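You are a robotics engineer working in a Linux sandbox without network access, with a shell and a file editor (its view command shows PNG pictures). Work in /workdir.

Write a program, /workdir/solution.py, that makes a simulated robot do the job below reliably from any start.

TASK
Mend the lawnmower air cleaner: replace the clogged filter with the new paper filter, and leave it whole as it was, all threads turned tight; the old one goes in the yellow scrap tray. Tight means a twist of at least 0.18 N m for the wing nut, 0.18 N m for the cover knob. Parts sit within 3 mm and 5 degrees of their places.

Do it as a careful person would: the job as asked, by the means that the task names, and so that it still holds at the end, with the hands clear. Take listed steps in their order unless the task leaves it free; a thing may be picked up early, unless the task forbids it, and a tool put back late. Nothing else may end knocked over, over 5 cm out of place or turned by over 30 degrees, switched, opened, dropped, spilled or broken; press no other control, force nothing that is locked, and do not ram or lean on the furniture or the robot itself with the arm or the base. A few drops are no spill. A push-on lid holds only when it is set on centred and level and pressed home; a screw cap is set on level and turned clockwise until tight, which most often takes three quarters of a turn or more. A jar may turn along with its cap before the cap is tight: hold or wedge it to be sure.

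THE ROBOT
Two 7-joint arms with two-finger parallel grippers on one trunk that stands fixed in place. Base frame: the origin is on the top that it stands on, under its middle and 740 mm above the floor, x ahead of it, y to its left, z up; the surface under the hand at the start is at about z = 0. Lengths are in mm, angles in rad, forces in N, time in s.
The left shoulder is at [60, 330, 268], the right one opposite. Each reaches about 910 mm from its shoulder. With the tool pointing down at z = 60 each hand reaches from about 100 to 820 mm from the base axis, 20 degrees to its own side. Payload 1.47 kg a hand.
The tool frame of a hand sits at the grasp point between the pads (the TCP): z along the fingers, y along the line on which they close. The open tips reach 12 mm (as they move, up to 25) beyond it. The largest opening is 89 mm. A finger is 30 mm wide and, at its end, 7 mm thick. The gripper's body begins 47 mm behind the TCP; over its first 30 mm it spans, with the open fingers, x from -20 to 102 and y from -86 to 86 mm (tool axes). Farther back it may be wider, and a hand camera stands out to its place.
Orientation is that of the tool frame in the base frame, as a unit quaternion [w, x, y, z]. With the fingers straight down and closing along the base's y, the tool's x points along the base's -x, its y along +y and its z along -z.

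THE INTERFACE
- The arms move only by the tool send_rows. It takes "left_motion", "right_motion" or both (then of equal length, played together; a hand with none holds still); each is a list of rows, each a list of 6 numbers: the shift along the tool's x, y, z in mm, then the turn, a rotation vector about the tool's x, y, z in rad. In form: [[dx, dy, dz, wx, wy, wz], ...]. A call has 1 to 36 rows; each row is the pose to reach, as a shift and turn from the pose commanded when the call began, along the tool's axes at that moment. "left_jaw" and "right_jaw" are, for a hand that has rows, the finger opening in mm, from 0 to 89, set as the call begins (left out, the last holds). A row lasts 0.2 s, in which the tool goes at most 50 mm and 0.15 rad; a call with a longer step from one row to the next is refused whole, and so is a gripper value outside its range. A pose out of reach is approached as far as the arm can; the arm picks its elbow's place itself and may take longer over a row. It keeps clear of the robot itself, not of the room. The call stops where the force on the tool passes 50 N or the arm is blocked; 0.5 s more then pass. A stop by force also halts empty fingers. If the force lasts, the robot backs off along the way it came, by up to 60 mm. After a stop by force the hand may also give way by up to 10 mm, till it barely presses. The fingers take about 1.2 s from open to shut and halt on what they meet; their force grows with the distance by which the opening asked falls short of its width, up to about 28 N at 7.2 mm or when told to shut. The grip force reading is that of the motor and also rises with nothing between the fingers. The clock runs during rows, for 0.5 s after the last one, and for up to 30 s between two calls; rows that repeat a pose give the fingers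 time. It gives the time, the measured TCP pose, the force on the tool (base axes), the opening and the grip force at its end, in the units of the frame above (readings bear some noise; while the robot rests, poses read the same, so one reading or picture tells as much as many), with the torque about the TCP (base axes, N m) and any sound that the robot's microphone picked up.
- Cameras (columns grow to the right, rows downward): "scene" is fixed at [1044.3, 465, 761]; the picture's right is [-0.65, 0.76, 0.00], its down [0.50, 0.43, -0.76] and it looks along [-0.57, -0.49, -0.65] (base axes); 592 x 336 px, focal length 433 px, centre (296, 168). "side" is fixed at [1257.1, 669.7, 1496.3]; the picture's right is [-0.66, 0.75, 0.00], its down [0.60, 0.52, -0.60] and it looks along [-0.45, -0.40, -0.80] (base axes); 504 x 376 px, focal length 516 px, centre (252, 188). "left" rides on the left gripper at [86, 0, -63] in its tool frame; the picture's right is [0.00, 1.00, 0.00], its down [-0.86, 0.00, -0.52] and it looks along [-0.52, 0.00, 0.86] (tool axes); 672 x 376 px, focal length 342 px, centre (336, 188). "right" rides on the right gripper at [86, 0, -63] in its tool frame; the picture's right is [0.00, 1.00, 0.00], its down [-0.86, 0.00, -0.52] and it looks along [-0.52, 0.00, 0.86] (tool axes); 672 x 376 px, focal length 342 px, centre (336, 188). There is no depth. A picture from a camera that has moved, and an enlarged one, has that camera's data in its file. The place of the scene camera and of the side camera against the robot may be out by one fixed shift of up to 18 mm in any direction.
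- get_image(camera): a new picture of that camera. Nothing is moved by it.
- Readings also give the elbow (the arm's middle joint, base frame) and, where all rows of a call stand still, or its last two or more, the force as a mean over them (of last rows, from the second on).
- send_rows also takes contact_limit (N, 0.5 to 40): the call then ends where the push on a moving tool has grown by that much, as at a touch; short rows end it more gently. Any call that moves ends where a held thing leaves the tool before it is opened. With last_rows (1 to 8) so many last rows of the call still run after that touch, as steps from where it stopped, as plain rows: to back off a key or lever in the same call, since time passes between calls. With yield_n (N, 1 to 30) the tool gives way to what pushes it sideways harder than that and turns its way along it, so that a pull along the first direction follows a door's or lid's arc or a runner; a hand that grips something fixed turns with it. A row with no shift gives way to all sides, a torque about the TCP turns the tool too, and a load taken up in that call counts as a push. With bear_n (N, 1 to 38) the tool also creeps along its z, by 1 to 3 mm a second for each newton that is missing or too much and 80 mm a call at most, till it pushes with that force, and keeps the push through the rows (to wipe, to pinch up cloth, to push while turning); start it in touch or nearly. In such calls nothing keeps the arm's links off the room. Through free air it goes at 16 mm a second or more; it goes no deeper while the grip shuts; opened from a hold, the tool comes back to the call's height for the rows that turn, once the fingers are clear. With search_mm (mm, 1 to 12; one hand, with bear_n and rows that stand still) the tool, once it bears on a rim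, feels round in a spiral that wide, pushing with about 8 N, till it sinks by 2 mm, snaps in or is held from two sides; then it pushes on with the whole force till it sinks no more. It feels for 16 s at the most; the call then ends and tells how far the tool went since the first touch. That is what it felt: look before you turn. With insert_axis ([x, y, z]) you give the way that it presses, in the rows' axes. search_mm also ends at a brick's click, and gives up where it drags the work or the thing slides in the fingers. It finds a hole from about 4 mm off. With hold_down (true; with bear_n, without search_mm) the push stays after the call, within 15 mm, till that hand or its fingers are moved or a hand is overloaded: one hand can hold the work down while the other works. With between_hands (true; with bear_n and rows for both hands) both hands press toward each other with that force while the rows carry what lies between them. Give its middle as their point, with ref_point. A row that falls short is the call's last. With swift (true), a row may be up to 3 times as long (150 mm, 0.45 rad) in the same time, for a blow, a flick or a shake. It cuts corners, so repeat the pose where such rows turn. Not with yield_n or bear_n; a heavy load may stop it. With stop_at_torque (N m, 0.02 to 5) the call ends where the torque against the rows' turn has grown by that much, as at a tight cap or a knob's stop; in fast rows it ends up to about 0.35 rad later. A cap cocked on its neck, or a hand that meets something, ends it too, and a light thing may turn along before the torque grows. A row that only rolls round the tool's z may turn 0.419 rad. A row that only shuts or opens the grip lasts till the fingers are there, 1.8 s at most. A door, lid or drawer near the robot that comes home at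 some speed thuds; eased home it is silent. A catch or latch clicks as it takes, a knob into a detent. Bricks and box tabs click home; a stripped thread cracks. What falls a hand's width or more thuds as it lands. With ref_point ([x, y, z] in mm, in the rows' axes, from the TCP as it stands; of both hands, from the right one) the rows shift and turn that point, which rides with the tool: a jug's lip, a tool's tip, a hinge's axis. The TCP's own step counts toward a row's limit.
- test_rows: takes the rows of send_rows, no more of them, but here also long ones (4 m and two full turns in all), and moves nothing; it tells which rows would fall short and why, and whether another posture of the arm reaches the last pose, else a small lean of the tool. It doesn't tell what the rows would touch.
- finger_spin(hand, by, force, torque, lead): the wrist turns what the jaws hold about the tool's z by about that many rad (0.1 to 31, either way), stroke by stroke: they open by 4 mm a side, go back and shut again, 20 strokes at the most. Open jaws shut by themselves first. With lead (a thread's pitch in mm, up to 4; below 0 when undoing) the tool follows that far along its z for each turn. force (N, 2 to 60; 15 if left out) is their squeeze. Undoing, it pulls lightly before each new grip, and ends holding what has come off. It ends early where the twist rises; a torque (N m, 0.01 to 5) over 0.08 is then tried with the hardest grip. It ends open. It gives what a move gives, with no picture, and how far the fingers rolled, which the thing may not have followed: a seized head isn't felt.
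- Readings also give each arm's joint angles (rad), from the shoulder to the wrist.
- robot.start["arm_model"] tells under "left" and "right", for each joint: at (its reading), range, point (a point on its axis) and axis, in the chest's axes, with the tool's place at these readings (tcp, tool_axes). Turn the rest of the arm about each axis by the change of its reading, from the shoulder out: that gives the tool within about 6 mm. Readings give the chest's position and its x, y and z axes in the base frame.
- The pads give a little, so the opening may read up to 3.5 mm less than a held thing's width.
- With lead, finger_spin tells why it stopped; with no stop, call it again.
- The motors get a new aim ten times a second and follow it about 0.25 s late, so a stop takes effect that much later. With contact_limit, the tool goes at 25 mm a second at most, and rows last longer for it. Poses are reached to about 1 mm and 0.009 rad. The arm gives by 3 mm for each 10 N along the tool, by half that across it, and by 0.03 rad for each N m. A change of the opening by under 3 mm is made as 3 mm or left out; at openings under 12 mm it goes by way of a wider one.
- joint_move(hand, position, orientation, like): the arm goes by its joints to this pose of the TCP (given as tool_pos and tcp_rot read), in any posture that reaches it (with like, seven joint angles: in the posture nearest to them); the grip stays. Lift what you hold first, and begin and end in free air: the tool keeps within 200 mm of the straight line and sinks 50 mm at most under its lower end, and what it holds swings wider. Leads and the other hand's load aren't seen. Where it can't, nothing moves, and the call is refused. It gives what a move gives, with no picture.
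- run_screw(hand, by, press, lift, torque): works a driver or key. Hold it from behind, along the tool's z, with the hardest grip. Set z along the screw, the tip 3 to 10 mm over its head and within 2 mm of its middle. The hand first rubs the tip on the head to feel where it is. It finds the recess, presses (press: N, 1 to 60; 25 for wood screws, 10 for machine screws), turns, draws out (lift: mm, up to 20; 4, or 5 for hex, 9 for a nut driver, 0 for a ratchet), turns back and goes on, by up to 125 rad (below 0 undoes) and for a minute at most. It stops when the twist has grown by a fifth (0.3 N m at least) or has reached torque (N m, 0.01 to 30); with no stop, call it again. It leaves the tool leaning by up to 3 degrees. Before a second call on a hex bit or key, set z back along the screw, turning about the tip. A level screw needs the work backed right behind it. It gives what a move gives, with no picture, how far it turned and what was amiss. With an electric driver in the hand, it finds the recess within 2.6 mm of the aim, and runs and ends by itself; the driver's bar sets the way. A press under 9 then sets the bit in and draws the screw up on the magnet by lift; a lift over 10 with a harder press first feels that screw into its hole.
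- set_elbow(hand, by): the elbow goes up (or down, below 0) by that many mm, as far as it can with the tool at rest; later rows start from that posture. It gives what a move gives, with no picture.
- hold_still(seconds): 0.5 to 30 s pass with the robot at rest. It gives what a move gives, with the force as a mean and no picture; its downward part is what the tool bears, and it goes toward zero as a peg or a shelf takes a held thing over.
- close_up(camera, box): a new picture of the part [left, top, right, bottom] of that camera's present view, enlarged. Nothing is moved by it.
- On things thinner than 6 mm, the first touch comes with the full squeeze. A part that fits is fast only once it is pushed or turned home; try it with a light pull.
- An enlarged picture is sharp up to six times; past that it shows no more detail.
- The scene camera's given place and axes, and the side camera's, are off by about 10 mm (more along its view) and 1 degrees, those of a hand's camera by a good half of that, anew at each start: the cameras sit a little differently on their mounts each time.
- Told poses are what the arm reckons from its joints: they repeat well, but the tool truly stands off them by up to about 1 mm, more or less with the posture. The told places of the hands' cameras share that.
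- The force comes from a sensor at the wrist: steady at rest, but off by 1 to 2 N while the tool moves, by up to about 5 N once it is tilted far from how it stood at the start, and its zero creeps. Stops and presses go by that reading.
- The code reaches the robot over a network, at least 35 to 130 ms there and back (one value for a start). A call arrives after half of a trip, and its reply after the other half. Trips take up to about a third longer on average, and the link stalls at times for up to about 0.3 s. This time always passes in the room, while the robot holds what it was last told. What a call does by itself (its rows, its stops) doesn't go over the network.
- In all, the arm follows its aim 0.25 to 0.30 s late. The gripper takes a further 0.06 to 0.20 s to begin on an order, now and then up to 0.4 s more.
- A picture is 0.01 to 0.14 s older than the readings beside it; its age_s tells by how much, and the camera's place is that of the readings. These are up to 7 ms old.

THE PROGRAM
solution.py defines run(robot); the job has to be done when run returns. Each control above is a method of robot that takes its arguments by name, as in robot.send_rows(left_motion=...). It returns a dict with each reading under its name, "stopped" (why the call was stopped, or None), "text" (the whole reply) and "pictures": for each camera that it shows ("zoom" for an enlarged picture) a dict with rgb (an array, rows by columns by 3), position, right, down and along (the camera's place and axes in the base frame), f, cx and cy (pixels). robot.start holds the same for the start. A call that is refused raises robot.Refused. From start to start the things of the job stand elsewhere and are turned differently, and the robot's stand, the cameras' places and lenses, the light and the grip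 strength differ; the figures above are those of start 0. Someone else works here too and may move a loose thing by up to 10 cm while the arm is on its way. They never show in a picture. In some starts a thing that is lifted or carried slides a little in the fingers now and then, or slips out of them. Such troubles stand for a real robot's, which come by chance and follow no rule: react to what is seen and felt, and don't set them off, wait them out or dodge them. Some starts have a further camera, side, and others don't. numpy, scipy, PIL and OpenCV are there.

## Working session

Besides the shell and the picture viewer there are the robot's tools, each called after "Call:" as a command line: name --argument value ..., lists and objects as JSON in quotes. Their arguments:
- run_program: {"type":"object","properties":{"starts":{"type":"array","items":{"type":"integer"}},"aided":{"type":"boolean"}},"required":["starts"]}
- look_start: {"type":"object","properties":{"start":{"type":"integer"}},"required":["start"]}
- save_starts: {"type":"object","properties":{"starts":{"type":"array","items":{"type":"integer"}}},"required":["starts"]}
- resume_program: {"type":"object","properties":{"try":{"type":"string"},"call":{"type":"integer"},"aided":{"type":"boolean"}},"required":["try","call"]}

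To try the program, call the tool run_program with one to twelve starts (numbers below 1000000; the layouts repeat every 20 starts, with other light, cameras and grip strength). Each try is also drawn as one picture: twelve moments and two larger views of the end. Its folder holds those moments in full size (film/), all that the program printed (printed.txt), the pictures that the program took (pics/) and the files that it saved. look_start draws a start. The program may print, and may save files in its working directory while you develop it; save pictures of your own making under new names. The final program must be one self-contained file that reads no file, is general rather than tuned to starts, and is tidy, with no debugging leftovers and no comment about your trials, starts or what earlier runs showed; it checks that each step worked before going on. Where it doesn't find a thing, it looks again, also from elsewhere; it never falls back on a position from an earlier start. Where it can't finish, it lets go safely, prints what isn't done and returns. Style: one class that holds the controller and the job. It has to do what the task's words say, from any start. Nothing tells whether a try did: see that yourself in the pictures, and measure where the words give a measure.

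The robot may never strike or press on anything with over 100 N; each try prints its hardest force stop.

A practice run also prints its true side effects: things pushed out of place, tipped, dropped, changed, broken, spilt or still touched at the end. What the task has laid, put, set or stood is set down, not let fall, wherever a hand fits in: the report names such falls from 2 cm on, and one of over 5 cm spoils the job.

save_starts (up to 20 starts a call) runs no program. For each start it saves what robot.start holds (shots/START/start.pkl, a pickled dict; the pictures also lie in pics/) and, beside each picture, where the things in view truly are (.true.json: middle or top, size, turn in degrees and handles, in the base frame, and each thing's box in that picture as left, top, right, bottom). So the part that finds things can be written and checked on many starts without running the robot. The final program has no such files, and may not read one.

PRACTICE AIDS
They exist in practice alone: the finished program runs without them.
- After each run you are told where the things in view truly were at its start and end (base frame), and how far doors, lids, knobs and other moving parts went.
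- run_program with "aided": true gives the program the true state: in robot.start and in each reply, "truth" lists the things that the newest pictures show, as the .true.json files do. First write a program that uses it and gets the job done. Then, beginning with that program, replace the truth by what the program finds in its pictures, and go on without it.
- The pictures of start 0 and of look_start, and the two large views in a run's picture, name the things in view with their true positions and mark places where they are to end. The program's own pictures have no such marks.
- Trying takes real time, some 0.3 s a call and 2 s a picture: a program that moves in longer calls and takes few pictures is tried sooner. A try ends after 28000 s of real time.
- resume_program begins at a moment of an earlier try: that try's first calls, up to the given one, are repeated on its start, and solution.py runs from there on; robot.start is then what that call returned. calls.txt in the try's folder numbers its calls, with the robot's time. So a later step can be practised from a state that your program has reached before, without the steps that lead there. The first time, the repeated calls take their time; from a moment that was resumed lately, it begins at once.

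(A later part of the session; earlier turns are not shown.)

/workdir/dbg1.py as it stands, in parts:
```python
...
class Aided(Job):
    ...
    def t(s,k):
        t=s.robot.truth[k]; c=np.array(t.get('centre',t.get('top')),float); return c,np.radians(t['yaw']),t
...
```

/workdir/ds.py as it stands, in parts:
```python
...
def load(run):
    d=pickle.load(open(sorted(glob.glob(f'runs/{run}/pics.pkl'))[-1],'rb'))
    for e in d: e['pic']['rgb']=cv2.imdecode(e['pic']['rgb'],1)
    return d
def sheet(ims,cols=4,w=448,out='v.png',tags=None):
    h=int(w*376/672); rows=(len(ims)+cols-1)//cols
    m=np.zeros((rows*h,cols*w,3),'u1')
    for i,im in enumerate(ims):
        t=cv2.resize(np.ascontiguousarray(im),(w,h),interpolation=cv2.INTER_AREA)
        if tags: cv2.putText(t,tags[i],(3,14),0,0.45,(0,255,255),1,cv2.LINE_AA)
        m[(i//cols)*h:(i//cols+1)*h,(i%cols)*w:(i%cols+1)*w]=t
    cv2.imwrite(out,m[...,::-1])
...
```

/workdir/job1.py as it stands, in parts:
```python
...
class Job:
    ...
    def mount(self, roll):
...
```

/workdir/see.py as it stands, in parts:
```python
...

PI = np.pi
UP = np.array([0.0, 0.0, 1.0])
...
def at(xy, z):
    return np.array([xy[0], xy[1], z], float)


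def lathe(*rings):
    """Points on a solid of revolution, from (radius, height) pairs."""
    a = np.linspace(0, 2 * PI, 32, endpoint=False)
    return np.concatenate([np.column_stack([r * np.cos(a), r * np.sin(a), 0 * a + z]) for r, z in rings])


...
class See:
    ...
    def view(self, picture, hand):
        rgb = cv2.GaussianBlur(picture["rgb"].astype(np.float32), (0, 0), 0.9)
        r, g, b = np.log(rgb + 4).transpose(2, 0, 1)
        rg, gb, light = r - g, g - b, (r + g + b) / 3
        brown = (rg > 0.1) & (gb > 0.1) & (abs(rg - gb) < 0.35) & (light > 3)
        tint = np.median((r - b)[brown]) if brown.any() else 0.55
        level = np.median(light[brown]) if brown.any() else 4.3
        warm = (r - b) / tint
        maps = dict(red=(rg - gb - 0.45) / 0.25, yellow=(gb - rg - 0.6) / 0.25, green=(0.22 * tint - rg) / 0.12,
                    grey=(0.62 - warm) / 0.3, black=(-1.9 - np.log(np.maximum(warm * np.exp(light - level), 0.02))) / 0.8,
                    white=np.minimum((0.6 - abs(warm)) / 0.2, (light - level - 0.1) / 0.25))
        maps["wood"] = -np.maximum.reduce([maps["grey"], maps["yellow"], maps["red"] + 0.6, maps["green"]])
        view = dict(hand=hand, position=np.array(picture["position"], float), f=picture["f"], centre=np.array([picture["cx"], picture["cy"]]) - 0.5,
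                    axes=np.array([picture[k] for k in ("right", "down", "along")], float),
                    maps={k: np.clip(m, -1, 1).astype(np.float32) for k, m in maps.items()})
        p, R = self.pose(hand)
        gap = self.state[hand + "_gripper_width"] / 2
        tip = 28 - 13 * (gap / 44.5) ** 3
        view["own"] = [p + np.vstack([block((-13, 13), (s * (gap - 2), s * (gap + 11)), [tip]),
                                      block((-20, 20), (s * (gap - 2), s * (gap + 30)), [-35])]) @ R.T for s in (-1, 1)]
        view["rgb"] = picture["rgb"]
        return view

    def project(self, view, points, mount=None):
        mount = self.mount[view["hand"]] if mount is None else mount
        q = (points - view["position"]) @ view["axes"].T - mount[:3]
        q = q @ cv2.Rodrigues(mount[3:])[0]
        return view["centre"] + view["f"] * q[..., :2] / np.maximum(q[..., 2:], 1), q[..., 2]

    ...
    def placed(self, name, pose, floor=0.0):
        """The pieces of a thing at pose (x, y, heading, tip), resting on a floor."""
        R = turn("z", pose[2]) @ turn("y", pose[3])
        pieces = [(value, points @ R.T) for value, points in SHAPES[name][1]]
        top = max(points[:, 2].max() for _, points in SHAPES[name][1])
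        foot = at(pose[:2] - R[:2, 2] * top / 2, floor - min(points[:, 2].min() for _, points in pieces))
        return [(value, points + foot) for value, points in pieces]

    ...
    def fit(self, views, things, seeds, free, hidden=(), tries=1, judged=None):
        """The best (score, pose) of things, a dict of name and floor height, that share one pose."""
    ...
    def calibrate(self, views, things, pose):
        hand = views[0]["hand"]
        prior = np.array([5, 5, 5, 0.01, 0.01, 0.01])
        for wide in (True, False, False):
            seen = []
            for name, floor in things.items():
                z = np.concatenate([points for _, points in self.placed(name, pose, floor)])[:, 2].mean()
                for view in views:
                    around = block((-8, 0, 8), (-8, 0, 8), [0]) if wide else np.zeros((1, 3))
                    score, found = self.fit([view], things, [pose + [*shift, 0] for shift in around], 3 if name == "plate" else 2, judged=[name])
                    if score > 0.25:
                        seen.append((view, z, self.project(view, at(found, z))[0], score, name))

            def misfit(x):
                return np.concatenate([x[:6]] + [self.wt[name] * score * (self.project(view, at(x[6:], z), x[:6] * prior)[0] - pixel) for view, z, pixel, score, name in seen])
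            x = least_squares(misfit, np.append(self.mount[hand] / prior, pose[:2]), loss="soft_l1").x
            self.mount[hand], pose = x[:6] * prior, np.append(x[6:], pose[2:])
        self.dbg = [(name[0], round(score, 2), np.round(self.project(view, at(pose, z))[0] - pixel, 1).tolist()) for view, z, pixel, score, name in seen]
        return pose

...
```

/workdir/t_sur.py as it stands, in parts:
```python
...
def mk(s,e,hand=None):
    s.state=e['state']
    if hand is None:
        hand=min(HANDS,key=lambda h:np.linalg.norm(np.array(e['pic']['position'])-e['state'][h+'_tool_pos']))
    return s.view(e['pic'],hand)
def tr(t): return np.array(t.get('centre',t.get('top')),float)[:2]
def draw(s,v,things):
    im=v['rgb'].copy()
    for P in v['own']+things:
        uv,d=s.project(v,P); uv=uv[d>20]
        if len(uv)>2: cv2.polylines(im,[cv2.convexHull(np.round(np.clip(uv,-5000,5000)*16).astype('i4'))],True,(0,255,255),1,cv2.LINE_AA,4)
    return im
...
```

View /workdir/v.png

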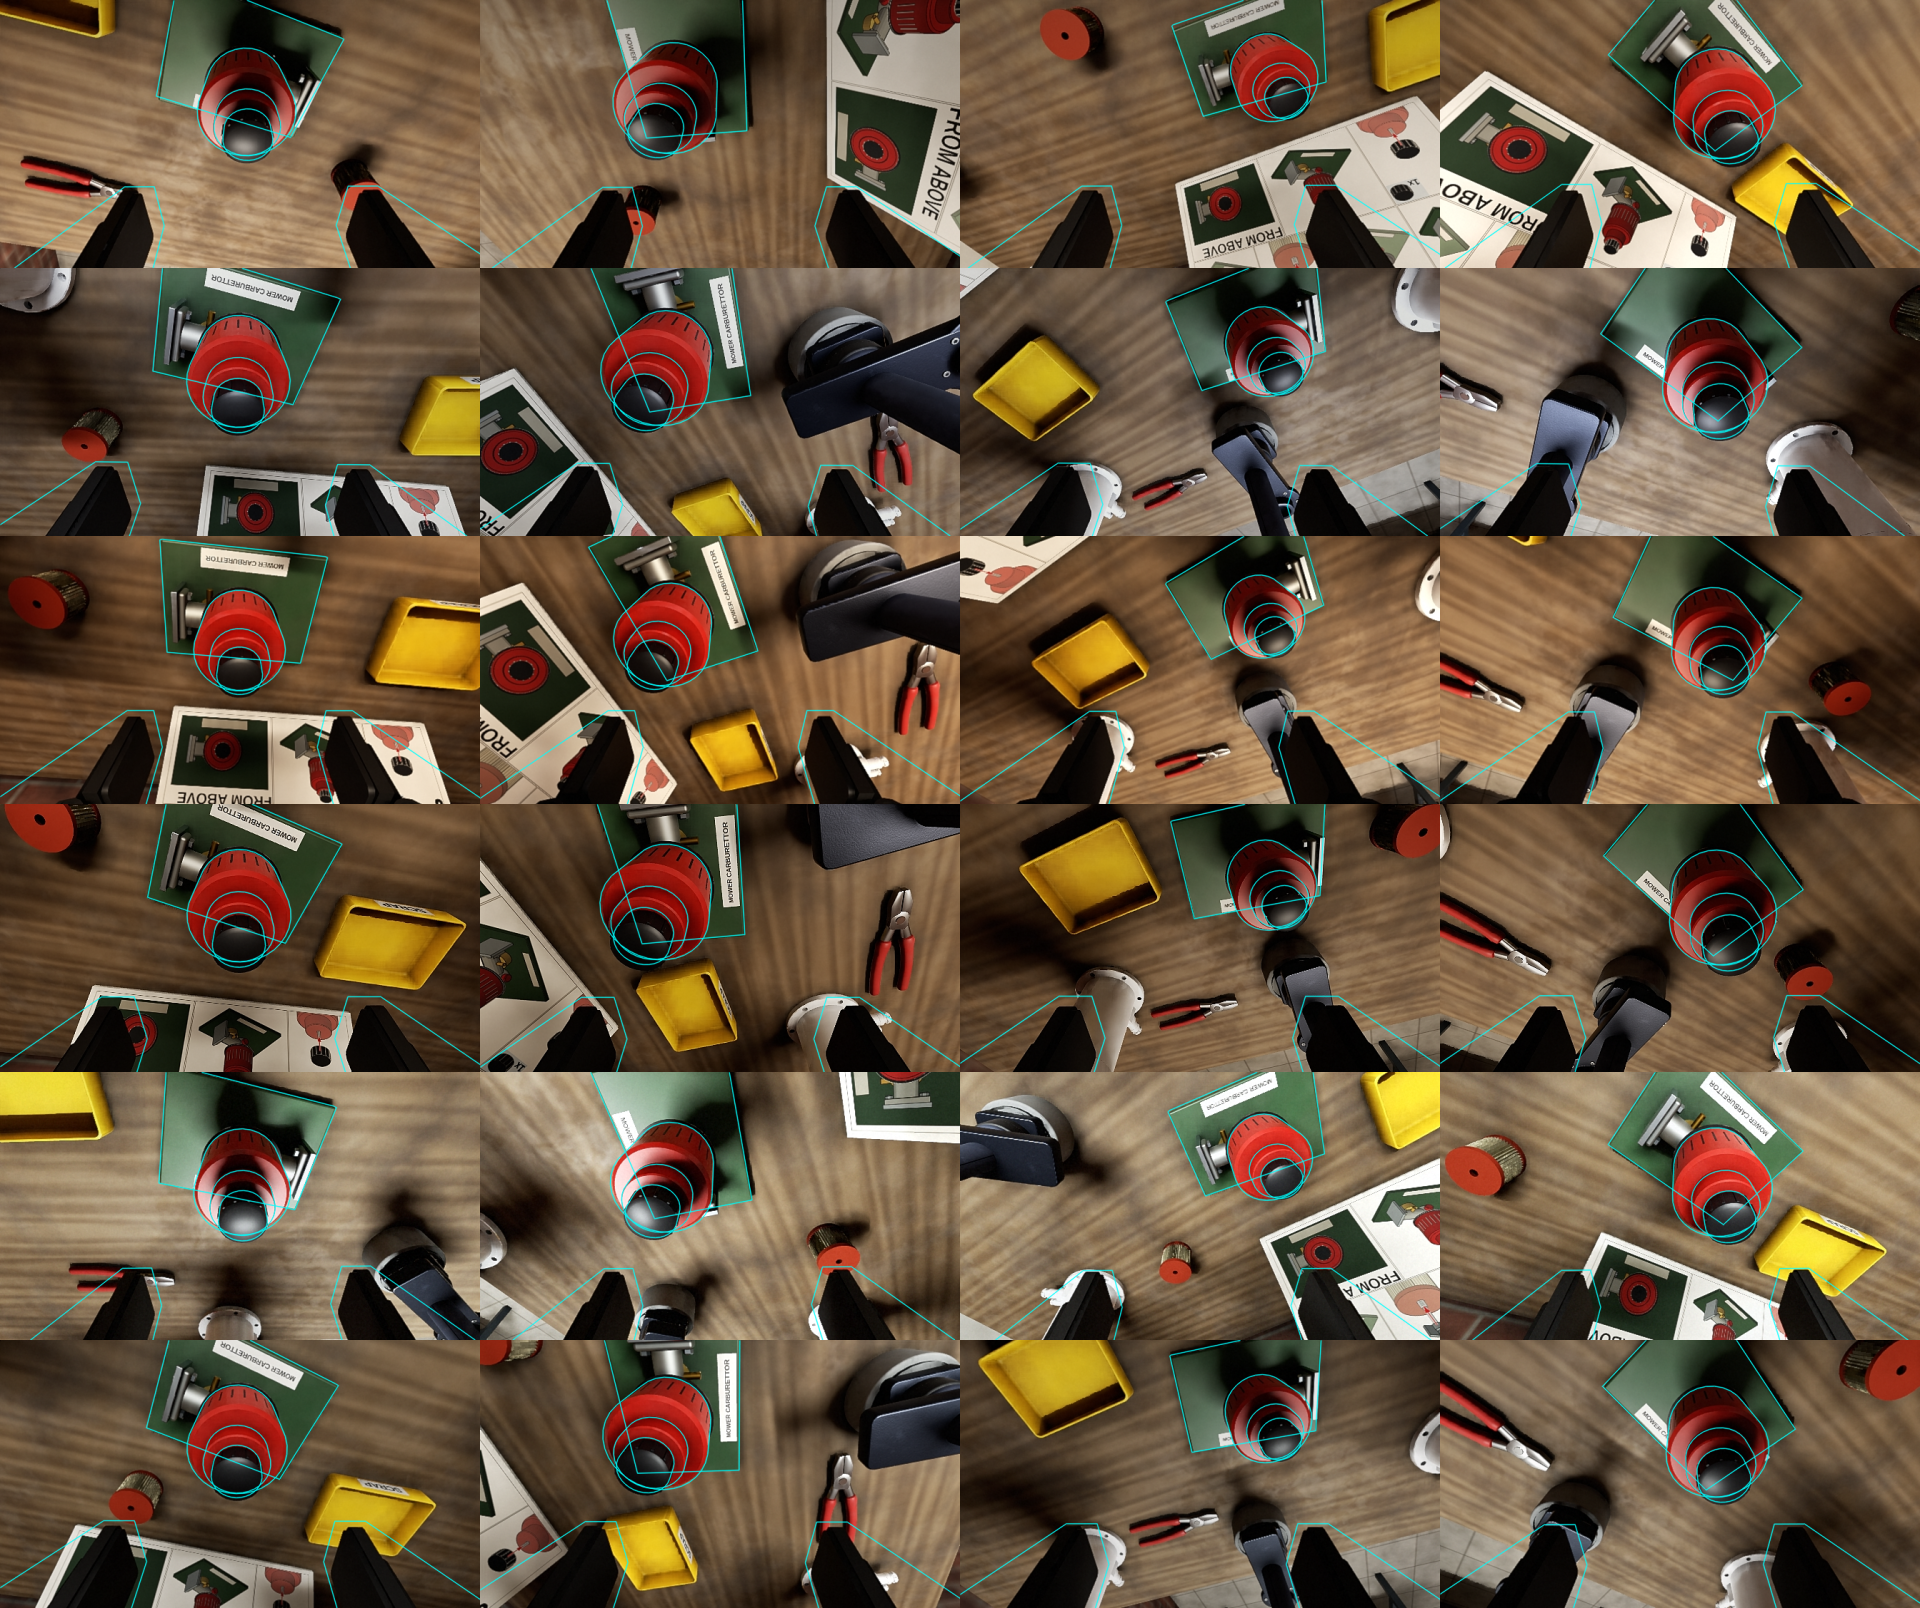

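```bash
cd /workdir && sed -i 's/prior = np.array(\[5, 5, 5, 0.01, 0.01, 0.01\])/prior = np.array([5, 5, 12, 0.008, 0.008, 0.008])/; s/red=(rg - gb - 0.45) \/ 0.25/red=(rg - gb - RT) \/ RW/; s/^PI = np.pi/import os\nRT,RW=float(os.environ.get("RT",0.45)),float(os.environ.get("RW",0.25))\nPI = np.pi/' see.py && python3 - <<'E'
s=open('/workdir/see.py').read()
s=s.replace('''            for name, floor in things.items():
                z = np''','''            for name, floor in list(things.items())[:2]:
                z = np''')
open('/workdir/see.py','w').write(s)
E
cat > t_loc.py <<'E'
from t_cal import *
E={}; ims=[]; tags=[]
def add(k,err,sc,v,r): E.setdefault(k,[]).append((*err,sc)); 
STK={'stud calib':None,'stud knob':{'plate':0,'cover':72,'knob':154},'stud done':{'plate':0,'cover':72,'knob':154},'stud cover':{'plate':0,'cover':72},'stud for knob':{'plate':0,'cover':72},
 'stud nut':{'plate':0,'old filter':78,'nut':130},'stud old filter':{'plate':0,'old filter':78},'stud for nut':{'plate':0,'new filter':78},'stud for cover':{'plate':0,'new filter':78},'stud for new filter':{'plate':0}}
for r in sorted(glob.glob('runs/017*')):
    d=ds.load(r[5:]); s=See(); s.wt=dict(plate=1,cover=1.5,knob=1)
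    cal=[e for e in d if e['tag']=='stud calib']
    if len(cal)<3: continue
    _,res,pose,h=pickle.load(open(f'cal_{r[5:]}.pkl','rb'))
    stud=s.calibrate([mk(s,e) for e in cal],{'plate':0,'cover':72,'knob':154},res['plate'][1])
    add('calib',stud[:2]-tr(cal[-1]['truth']['carb']),np.std([x[2] for x in s.dbg]),0,0)
    if len(sys.argv)>1: print(r,s.mount[h].round(3),(stud[:2]-tr(cal[-1]['truth']['carb'])).round(1))
    for e in d:
        if e['hand']!=h: continue
        if e['tag'].startswith('locate'):
            name=e['tag'][7:]; t=e['truth'][name]; v=mk(s,e); R=s.pose(h)[1]
            if t['tilt']>5: continue
            fl=t['foot_top_z'][0]; n=6 if name=='nut' else 1
            sc,p=s.fit([v],{name:fl},[(*(tr(t)+(2,-2)),a*PI/6,0) for a in range(n)],3 if n>1 else 2)
            err=at(p[:2]-tr(t),0)@R
            add(name,err[:2],sc,v,r)
            if name=='nut': add('nut yaw',[np.degrees((p[2]+PI-np.radians(t['yaw']))%PI-PI/2),0],sc,v,r)
            if np.linalg.norm(err)>1.3: ims.append(draw(s,v,[P for _,P in s.placed(name,p,fl)])); tags.append(f'{r[9:]} {err.round(1)}')
        elif STK.get(e['tag']):
            v=mk(s,e); R=s.pose(h)[1]; th=STK[e['tag']]; hid=[]
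            if e['held']:
                c=np.array(e['truth'][e['held']]['centre']); sz=e['truth'][e['held']]['size']; hid=[lathe((sz[0]/2+3,-sz[2]/2-6),(sz[0]/2+3,sz[2]/2))+c]
            moved=tr(e['truth']['carb'])-tr(cal[-1]['truth']['carb'])
            if 'nut' in th:
                sc,p=s.fit([v],th,[(*stud[:2],a*PI/12,0) for a in range(12)],3,judged=['nut'])
                add('stud nut yaw',[np.degrees((p[2]+PI-np.radians(e['truth'].get('nut',e['truth']['carb'])['yaw']))%PI-PI/2),0],sc,v,r); th=dict(list(th.items())[:2])
            for j in list(th)[:2]:
                sc,p=s.fit([v],th,[stud],3 if j=='plate' else 2,hid,judged=[j])
                add(e['tag']+'/'+j,(at(p[:2]-stud[:2]-moved,0)@R)[:2],sc,v,r)
for k,v in E.items():
    v=np.array(v); print(f'{k:32s}',len(v),'mean',v[:,:2].mean(0).round(2),'sd',v[:,:2].std(0).round(2),'max',abs(v[:,:2]).max(0).round(1),'score',v[:,2].min().round(2),v[:,2].mean().round(2))
if ims: ds.sheet(ims[:16],4,480,tags=tags)
E
python3 t_loc.py v; RT=0.3 RW=0.15 python3 t_loc.py
```

```text
runs/017_start0 [-3.880e+00  5.330e-01 -3.097e+00 -1.000e-03 -4.000e-03  1.000e-03] [-0.8 -0.5]
runs/017_start11 [ 2.764e+00 -3.380e-01  3.159e+00  8.000e-03 -2.000e-03 -6.000e-03] [-0.7  0.7]
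runs/017_start13 [ 8.30e-02  2.21e+00 -1.94e+01  0.00e+00 -0.00e+00 -2.00e-03] [1.9 0. ]
runs/017_start14 [-9.800e-02 -7.370e-01  7.008e+00 -4.000e-03  0.000e+00 -0.000e+00] [-0.5 -1.1]
runs/017_start15 [-2.275e+00 -3.682e+00 -8.602e+00  1.000e-03 -1.000e-03  3.000e-03] [-1.1  0.7]
runs/017_start17 [ 2.389e+00  3.149e+00 -1.666e+00 -2.000e-03  0.000e+00 -3.000e-03] [ 0.1 -0.1]
runs/017_start4 [-3.3540e+00  7.5000e-01 -1.0415e+01  4.0000e-03 -0.0000e+00 -2.0000e-03] [ 0.  -0.5]
runs/017_start6 [-5.640e-01 -1.269e+00 -3.986e+00  1.000e-03  0.000e+00  3.000e-03] [ 0.3 -0.3]
runs/017_start8 [-2.609e+00 -2.640e+00  1.129e+00 -1.000e-03 -2.000e-03  4.000e-03] [-0.5  0. ]
runs/017_start9 [ 3.050e-01 -2.935e+00 -4.688e+00  4.000e-03 -2.000e-03 -1.000e-03] [0.2 0.4]
calib                            10 mean [-0.1  -0.08] sd [0.82 0.54] max [1.9 1.1] score 0.21 0.32
stud knob/plate                  10 mean [-0.14  0.2 ] sd [0.56 0.33] max [1.4 0.6] score 0.53 0.56
stud knob/cover                  10 mean [-0.19  0.24] sd [0.25 0.57] max [0.7 1.5] score 0.55 0.65
knob                             15 mean [-1.26  0.11] sd [2.55 0.87] max [4.4 1.5] score 0.28 0.51
stud cover/plate                 10 mean [-0.41  0.16] sd [0.58 0.3 ] max [1.4 0.6] score 0.54 0.56
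stud cover/cover                 10 mean [-0.44  0.41] sd [0.37 0.51] max [1.  1.8] score 0.61 0.78
cover                            12 mean [-1.44  0.26] sd [0.75 0.78] max [2.7 1.8] score 0.35 0.72
stud nut yaw                     8 mean [29.4  0. ] sd [11.55  0.  ] max [43.  0.] score 0.29 0.33
stud nut/plate                   8 mean [-0.86 -0.04] sd [0.54 0.43] max [1.9 0.6] score 0.47 0.52
stud nut/old filter              8 mean [-0.4   0.22] sd [0.34 0.49] max [0.8 1.1] score 0.37 0.52
nut                              14 mean [-2.37 -0.39] sd [1.03 1.42] max [4.2 4.9] score 0.09 0.31
nut yaw                          14 mean [12.3  0. ] sd [32.44  0.  ] max [83.7  0. ] score 0.09 0.31
stud old filter/plate            6 mean [-0.79 -0.3 ] sd [0.59 0.72] max [1.9 1.8] score 0.48 0.51
stud old filter/old filter       6 mean [-0.55  0.1 ] sd [0.35 0.79] max [0.9 1.2] score 0.33 0.49
old filter                       6 mean [-1.12 -0.67] sd [0.61 0.8 ] max [1.8 1.6] score 0.33 0.47
new filter                       12 mean [-0.9   0.44] sd [0.54 0.38] max [2. 1.] score 0.56 0.71
stud for new filter/plate        8 mean [-1.09  0.6 ] sd [1.12 1.34] max [3.6 2. ] score 0.38 0.45
stud for nut/plate               4 mean [-0.4   0.14] sd [0.89 0.18] max [1.3 0.4] score 0.46 0.5
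stud for nut/new filter          4 mean [-0.57  0.47] sd [0.64 0.32] max [1.5 0.9] score 0.51 0.57
stud for cover/plate             4 mean [-0.39  0.54] sd [0.41 1.13] max [0.8 1.4] score 0.39 0.43
stud for cover/new filter        4 mean [-0.69  1.02] sd [0.32 0.84] max [1.1 1.8] score 0.45 0.48
stud for knob/plate              4 mean [ 0.12 -0.32] sd [0.51 0.28] max [1.  0.6] score 0.5 0.51
stud for knob/cover              4 mean [-0.81 -0.02] sd [0.58 0.19] max [1.4 0.3] score 0.53 0.66
stud done/plate                  3 mean [0.16 0.32] sd [0.26 0.35] max [0.5 0.8] score 0.53 0.56
stud done/cover                  3 mean [-0.29  0.39] sd [0.33 0.32] max [0.6 0.7] score 0.57 0.66
calib                            10 mean [-0.13 -0.06] sd [0.87 0.56] max [2.1 1.2] score 0.17 0.3
stud knob/plate                  10 mean [-0.07  0.18] sd [0.49 0.26] max [1.1 0.6] score 0.53 0.56
stud knob/cover                  10 mean [-0.18  0.17] sd [0.3  0.32] max [0.8 0.6] score 0.63 0.68
knob                             15 mean [-1.49  0.1 ] sd [2.59 0.84] max [4.6 1.5] score 0.28 0.52
stud cover/plate                 10 mean [-0.39  0.15] sd [0.53 0.28] max [1.1 0.6] score 0.54 0.57
stud cover/cover                 10 mean [-0.48  0.34] sd [0.42 0.18] max [1.1 0.6] score 0.75 0.82
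cover                            12 mean [-1.42  0.22] sd [0.78 0.78] max [2.7 1.5] score 0.37 0.72
stud nut yaw                     8 mean [25.94  0.  ] sd [13.9  0. ] max [41.4  0. ] score 0.29 0.33
stud nut/plate                   8 mean [-0.82 -0.05] sd [0.58 0.5 ] max [1.8 1. ] score 0.47 0.52
stud nut/old filter              8 mean [-0.79  0.3 ] sd [0.26 0.39] max [1.3 1.1] score 0.48 0.56
nut                              14 mean [-2.6  -0.43] sd [0.99 1.46] max [4.2 4.7] score 0.09 0.31
nut yaw                          14 mean [-1.73  0.  ] sd [33.49  0.  ] max [88.4  0. ] score 0.09 0.31
stud old filter/plate            6 mean [-0.77 -0.33] sd [0.34 0.69] max [1.3 1.4] score 0.48 0.51
stud old filter/old filter       6 mean [-0.92  0.1 ] sd [0.36 0.64] max [1.4 0.9] score 0.51 0.57
old filter                       6 mean [-1.53 -0.45] sd [0.67 0.73] max [2.1 1.3] score 0.37 0.53
new filter                       12 mean [-0.99  0.38] sd [0.6 0.4] max [2.1 0.9] score 0.59 0.71
stud for new filter/plate        8 mean [-1.45  0.67] sd [1.65 1.21] max [5.6 2.1] score 0.37 0.45
stud for nut/plate               4 mean [-0.4   0.19] sd [0.9  0.44] max [1.5 0.5] score 0.46 0.5
stud for nut/new filter          4 mean [-0.76  0.45] sd [0.65 0.35] max [1.8 0.9] score 0.61 0.69
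stud for cover/plate             4 mean [-0.29  0.67] sd [0.63 1.15] max [1.  1.6] score 0.4 0.43
stud for cover/new filter        4 mean [-0.88  1.24] sd [0.34 0.89] max [1.4 2.2] score 0.56 0.62
stud for knob/plate              4 mean [ 0.   -0.16] sd [0.46 0.34] max [0.8 0.5] score 0.51 0.51
stud for knob/cover              4 mean [-0.56 -0.04] sd [0.53 0.09] max [1.1 0.1] score 0.58 0.72
stud done/plate                  3 mean [-0.03  0.28] sd [0.27 0.38] max [0.3 0.8] score 0.53 0.55
stud done/cover                  3 mean [-0.14  0.41] sd [0.25 0.29] max [0.5 0.8] score 0.63 0.68
```

```bash
cd /workdir && cat > t_ov.py <<'E'
from t_cal import *
def zoomed(s,v,things,size=400,g=0.6):
    uv=np.concatenate([s.project(v,P)[0] for P in things]); lo,hi=uv.min(0),uv.max(0); k=size*0.8/(hi-lo).max(); o=(lo+hi)/2-size/2/k
    im=cv2.warpAffine((255*(v['rgb']/255.)**g).astype('u1'),np.array([[k,0,-k*o[0]],[0,k,-k*o[1]]]),(size,size),flags=cv2.INTER_CUBIC)
    for P in things:
        cv2.polylines(im,[cv2.convexHull(np.round((s.project(v,P)[0]-o)*k*16).astype('i4'))],True,(0,255,255),1,cv2.LINE_AA,4)
    return im
def grid(ims,cols):
    ims=ims+[0*ims[0]]*(-len(ims)%cols)
    cv2.imwrite('v.png',np.vstack([np.hstack(ims[i:i+cols]) for i in range(0,len(ims),cols)])[...,::-1])
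if __name__=='__main__':
  ims=[]
  for r in sys.argv[1:]:
    d=ds.load(r); s=See(); s.wt=dict(plate=1,cover=1.5,knob=1)
    cal=[e for e in d if e['tag']=='stud calib']
    _,res,pose,h=pickle.load(open(f'cal_{r}.pkl','rb'))
    stud=s.calibrate([mk(s,e) for e in cal],{'plate':0,'cover':72,'knob':154},res['plate'][1])
    ims.append(zoomed(s,mk(s,cal[0]),[P for n,f in {'cover':72,'knob':154}.items() for _,P in s.placed(n,stud,f)]))
    seen=set()
    for e in d:
        if e['tag'].startswith('locate') and e['tag'] not in seen and e['tag']!='locate old filter':
            seen.add(e['tag']); name=e['tag'][7:]; t=e['truth'][name]
            ims.append(zoomed(s,mk(s,e),[P for _,P in s.placed(name,np.array([*tr(t),np.radians(t['yaw'])-PI/2,0]),0)]))
  grid(ims,5)
E
python3 t_ov.py 017_start9 017_start15 017_start14 017_start11
```

```text
(no output)
```

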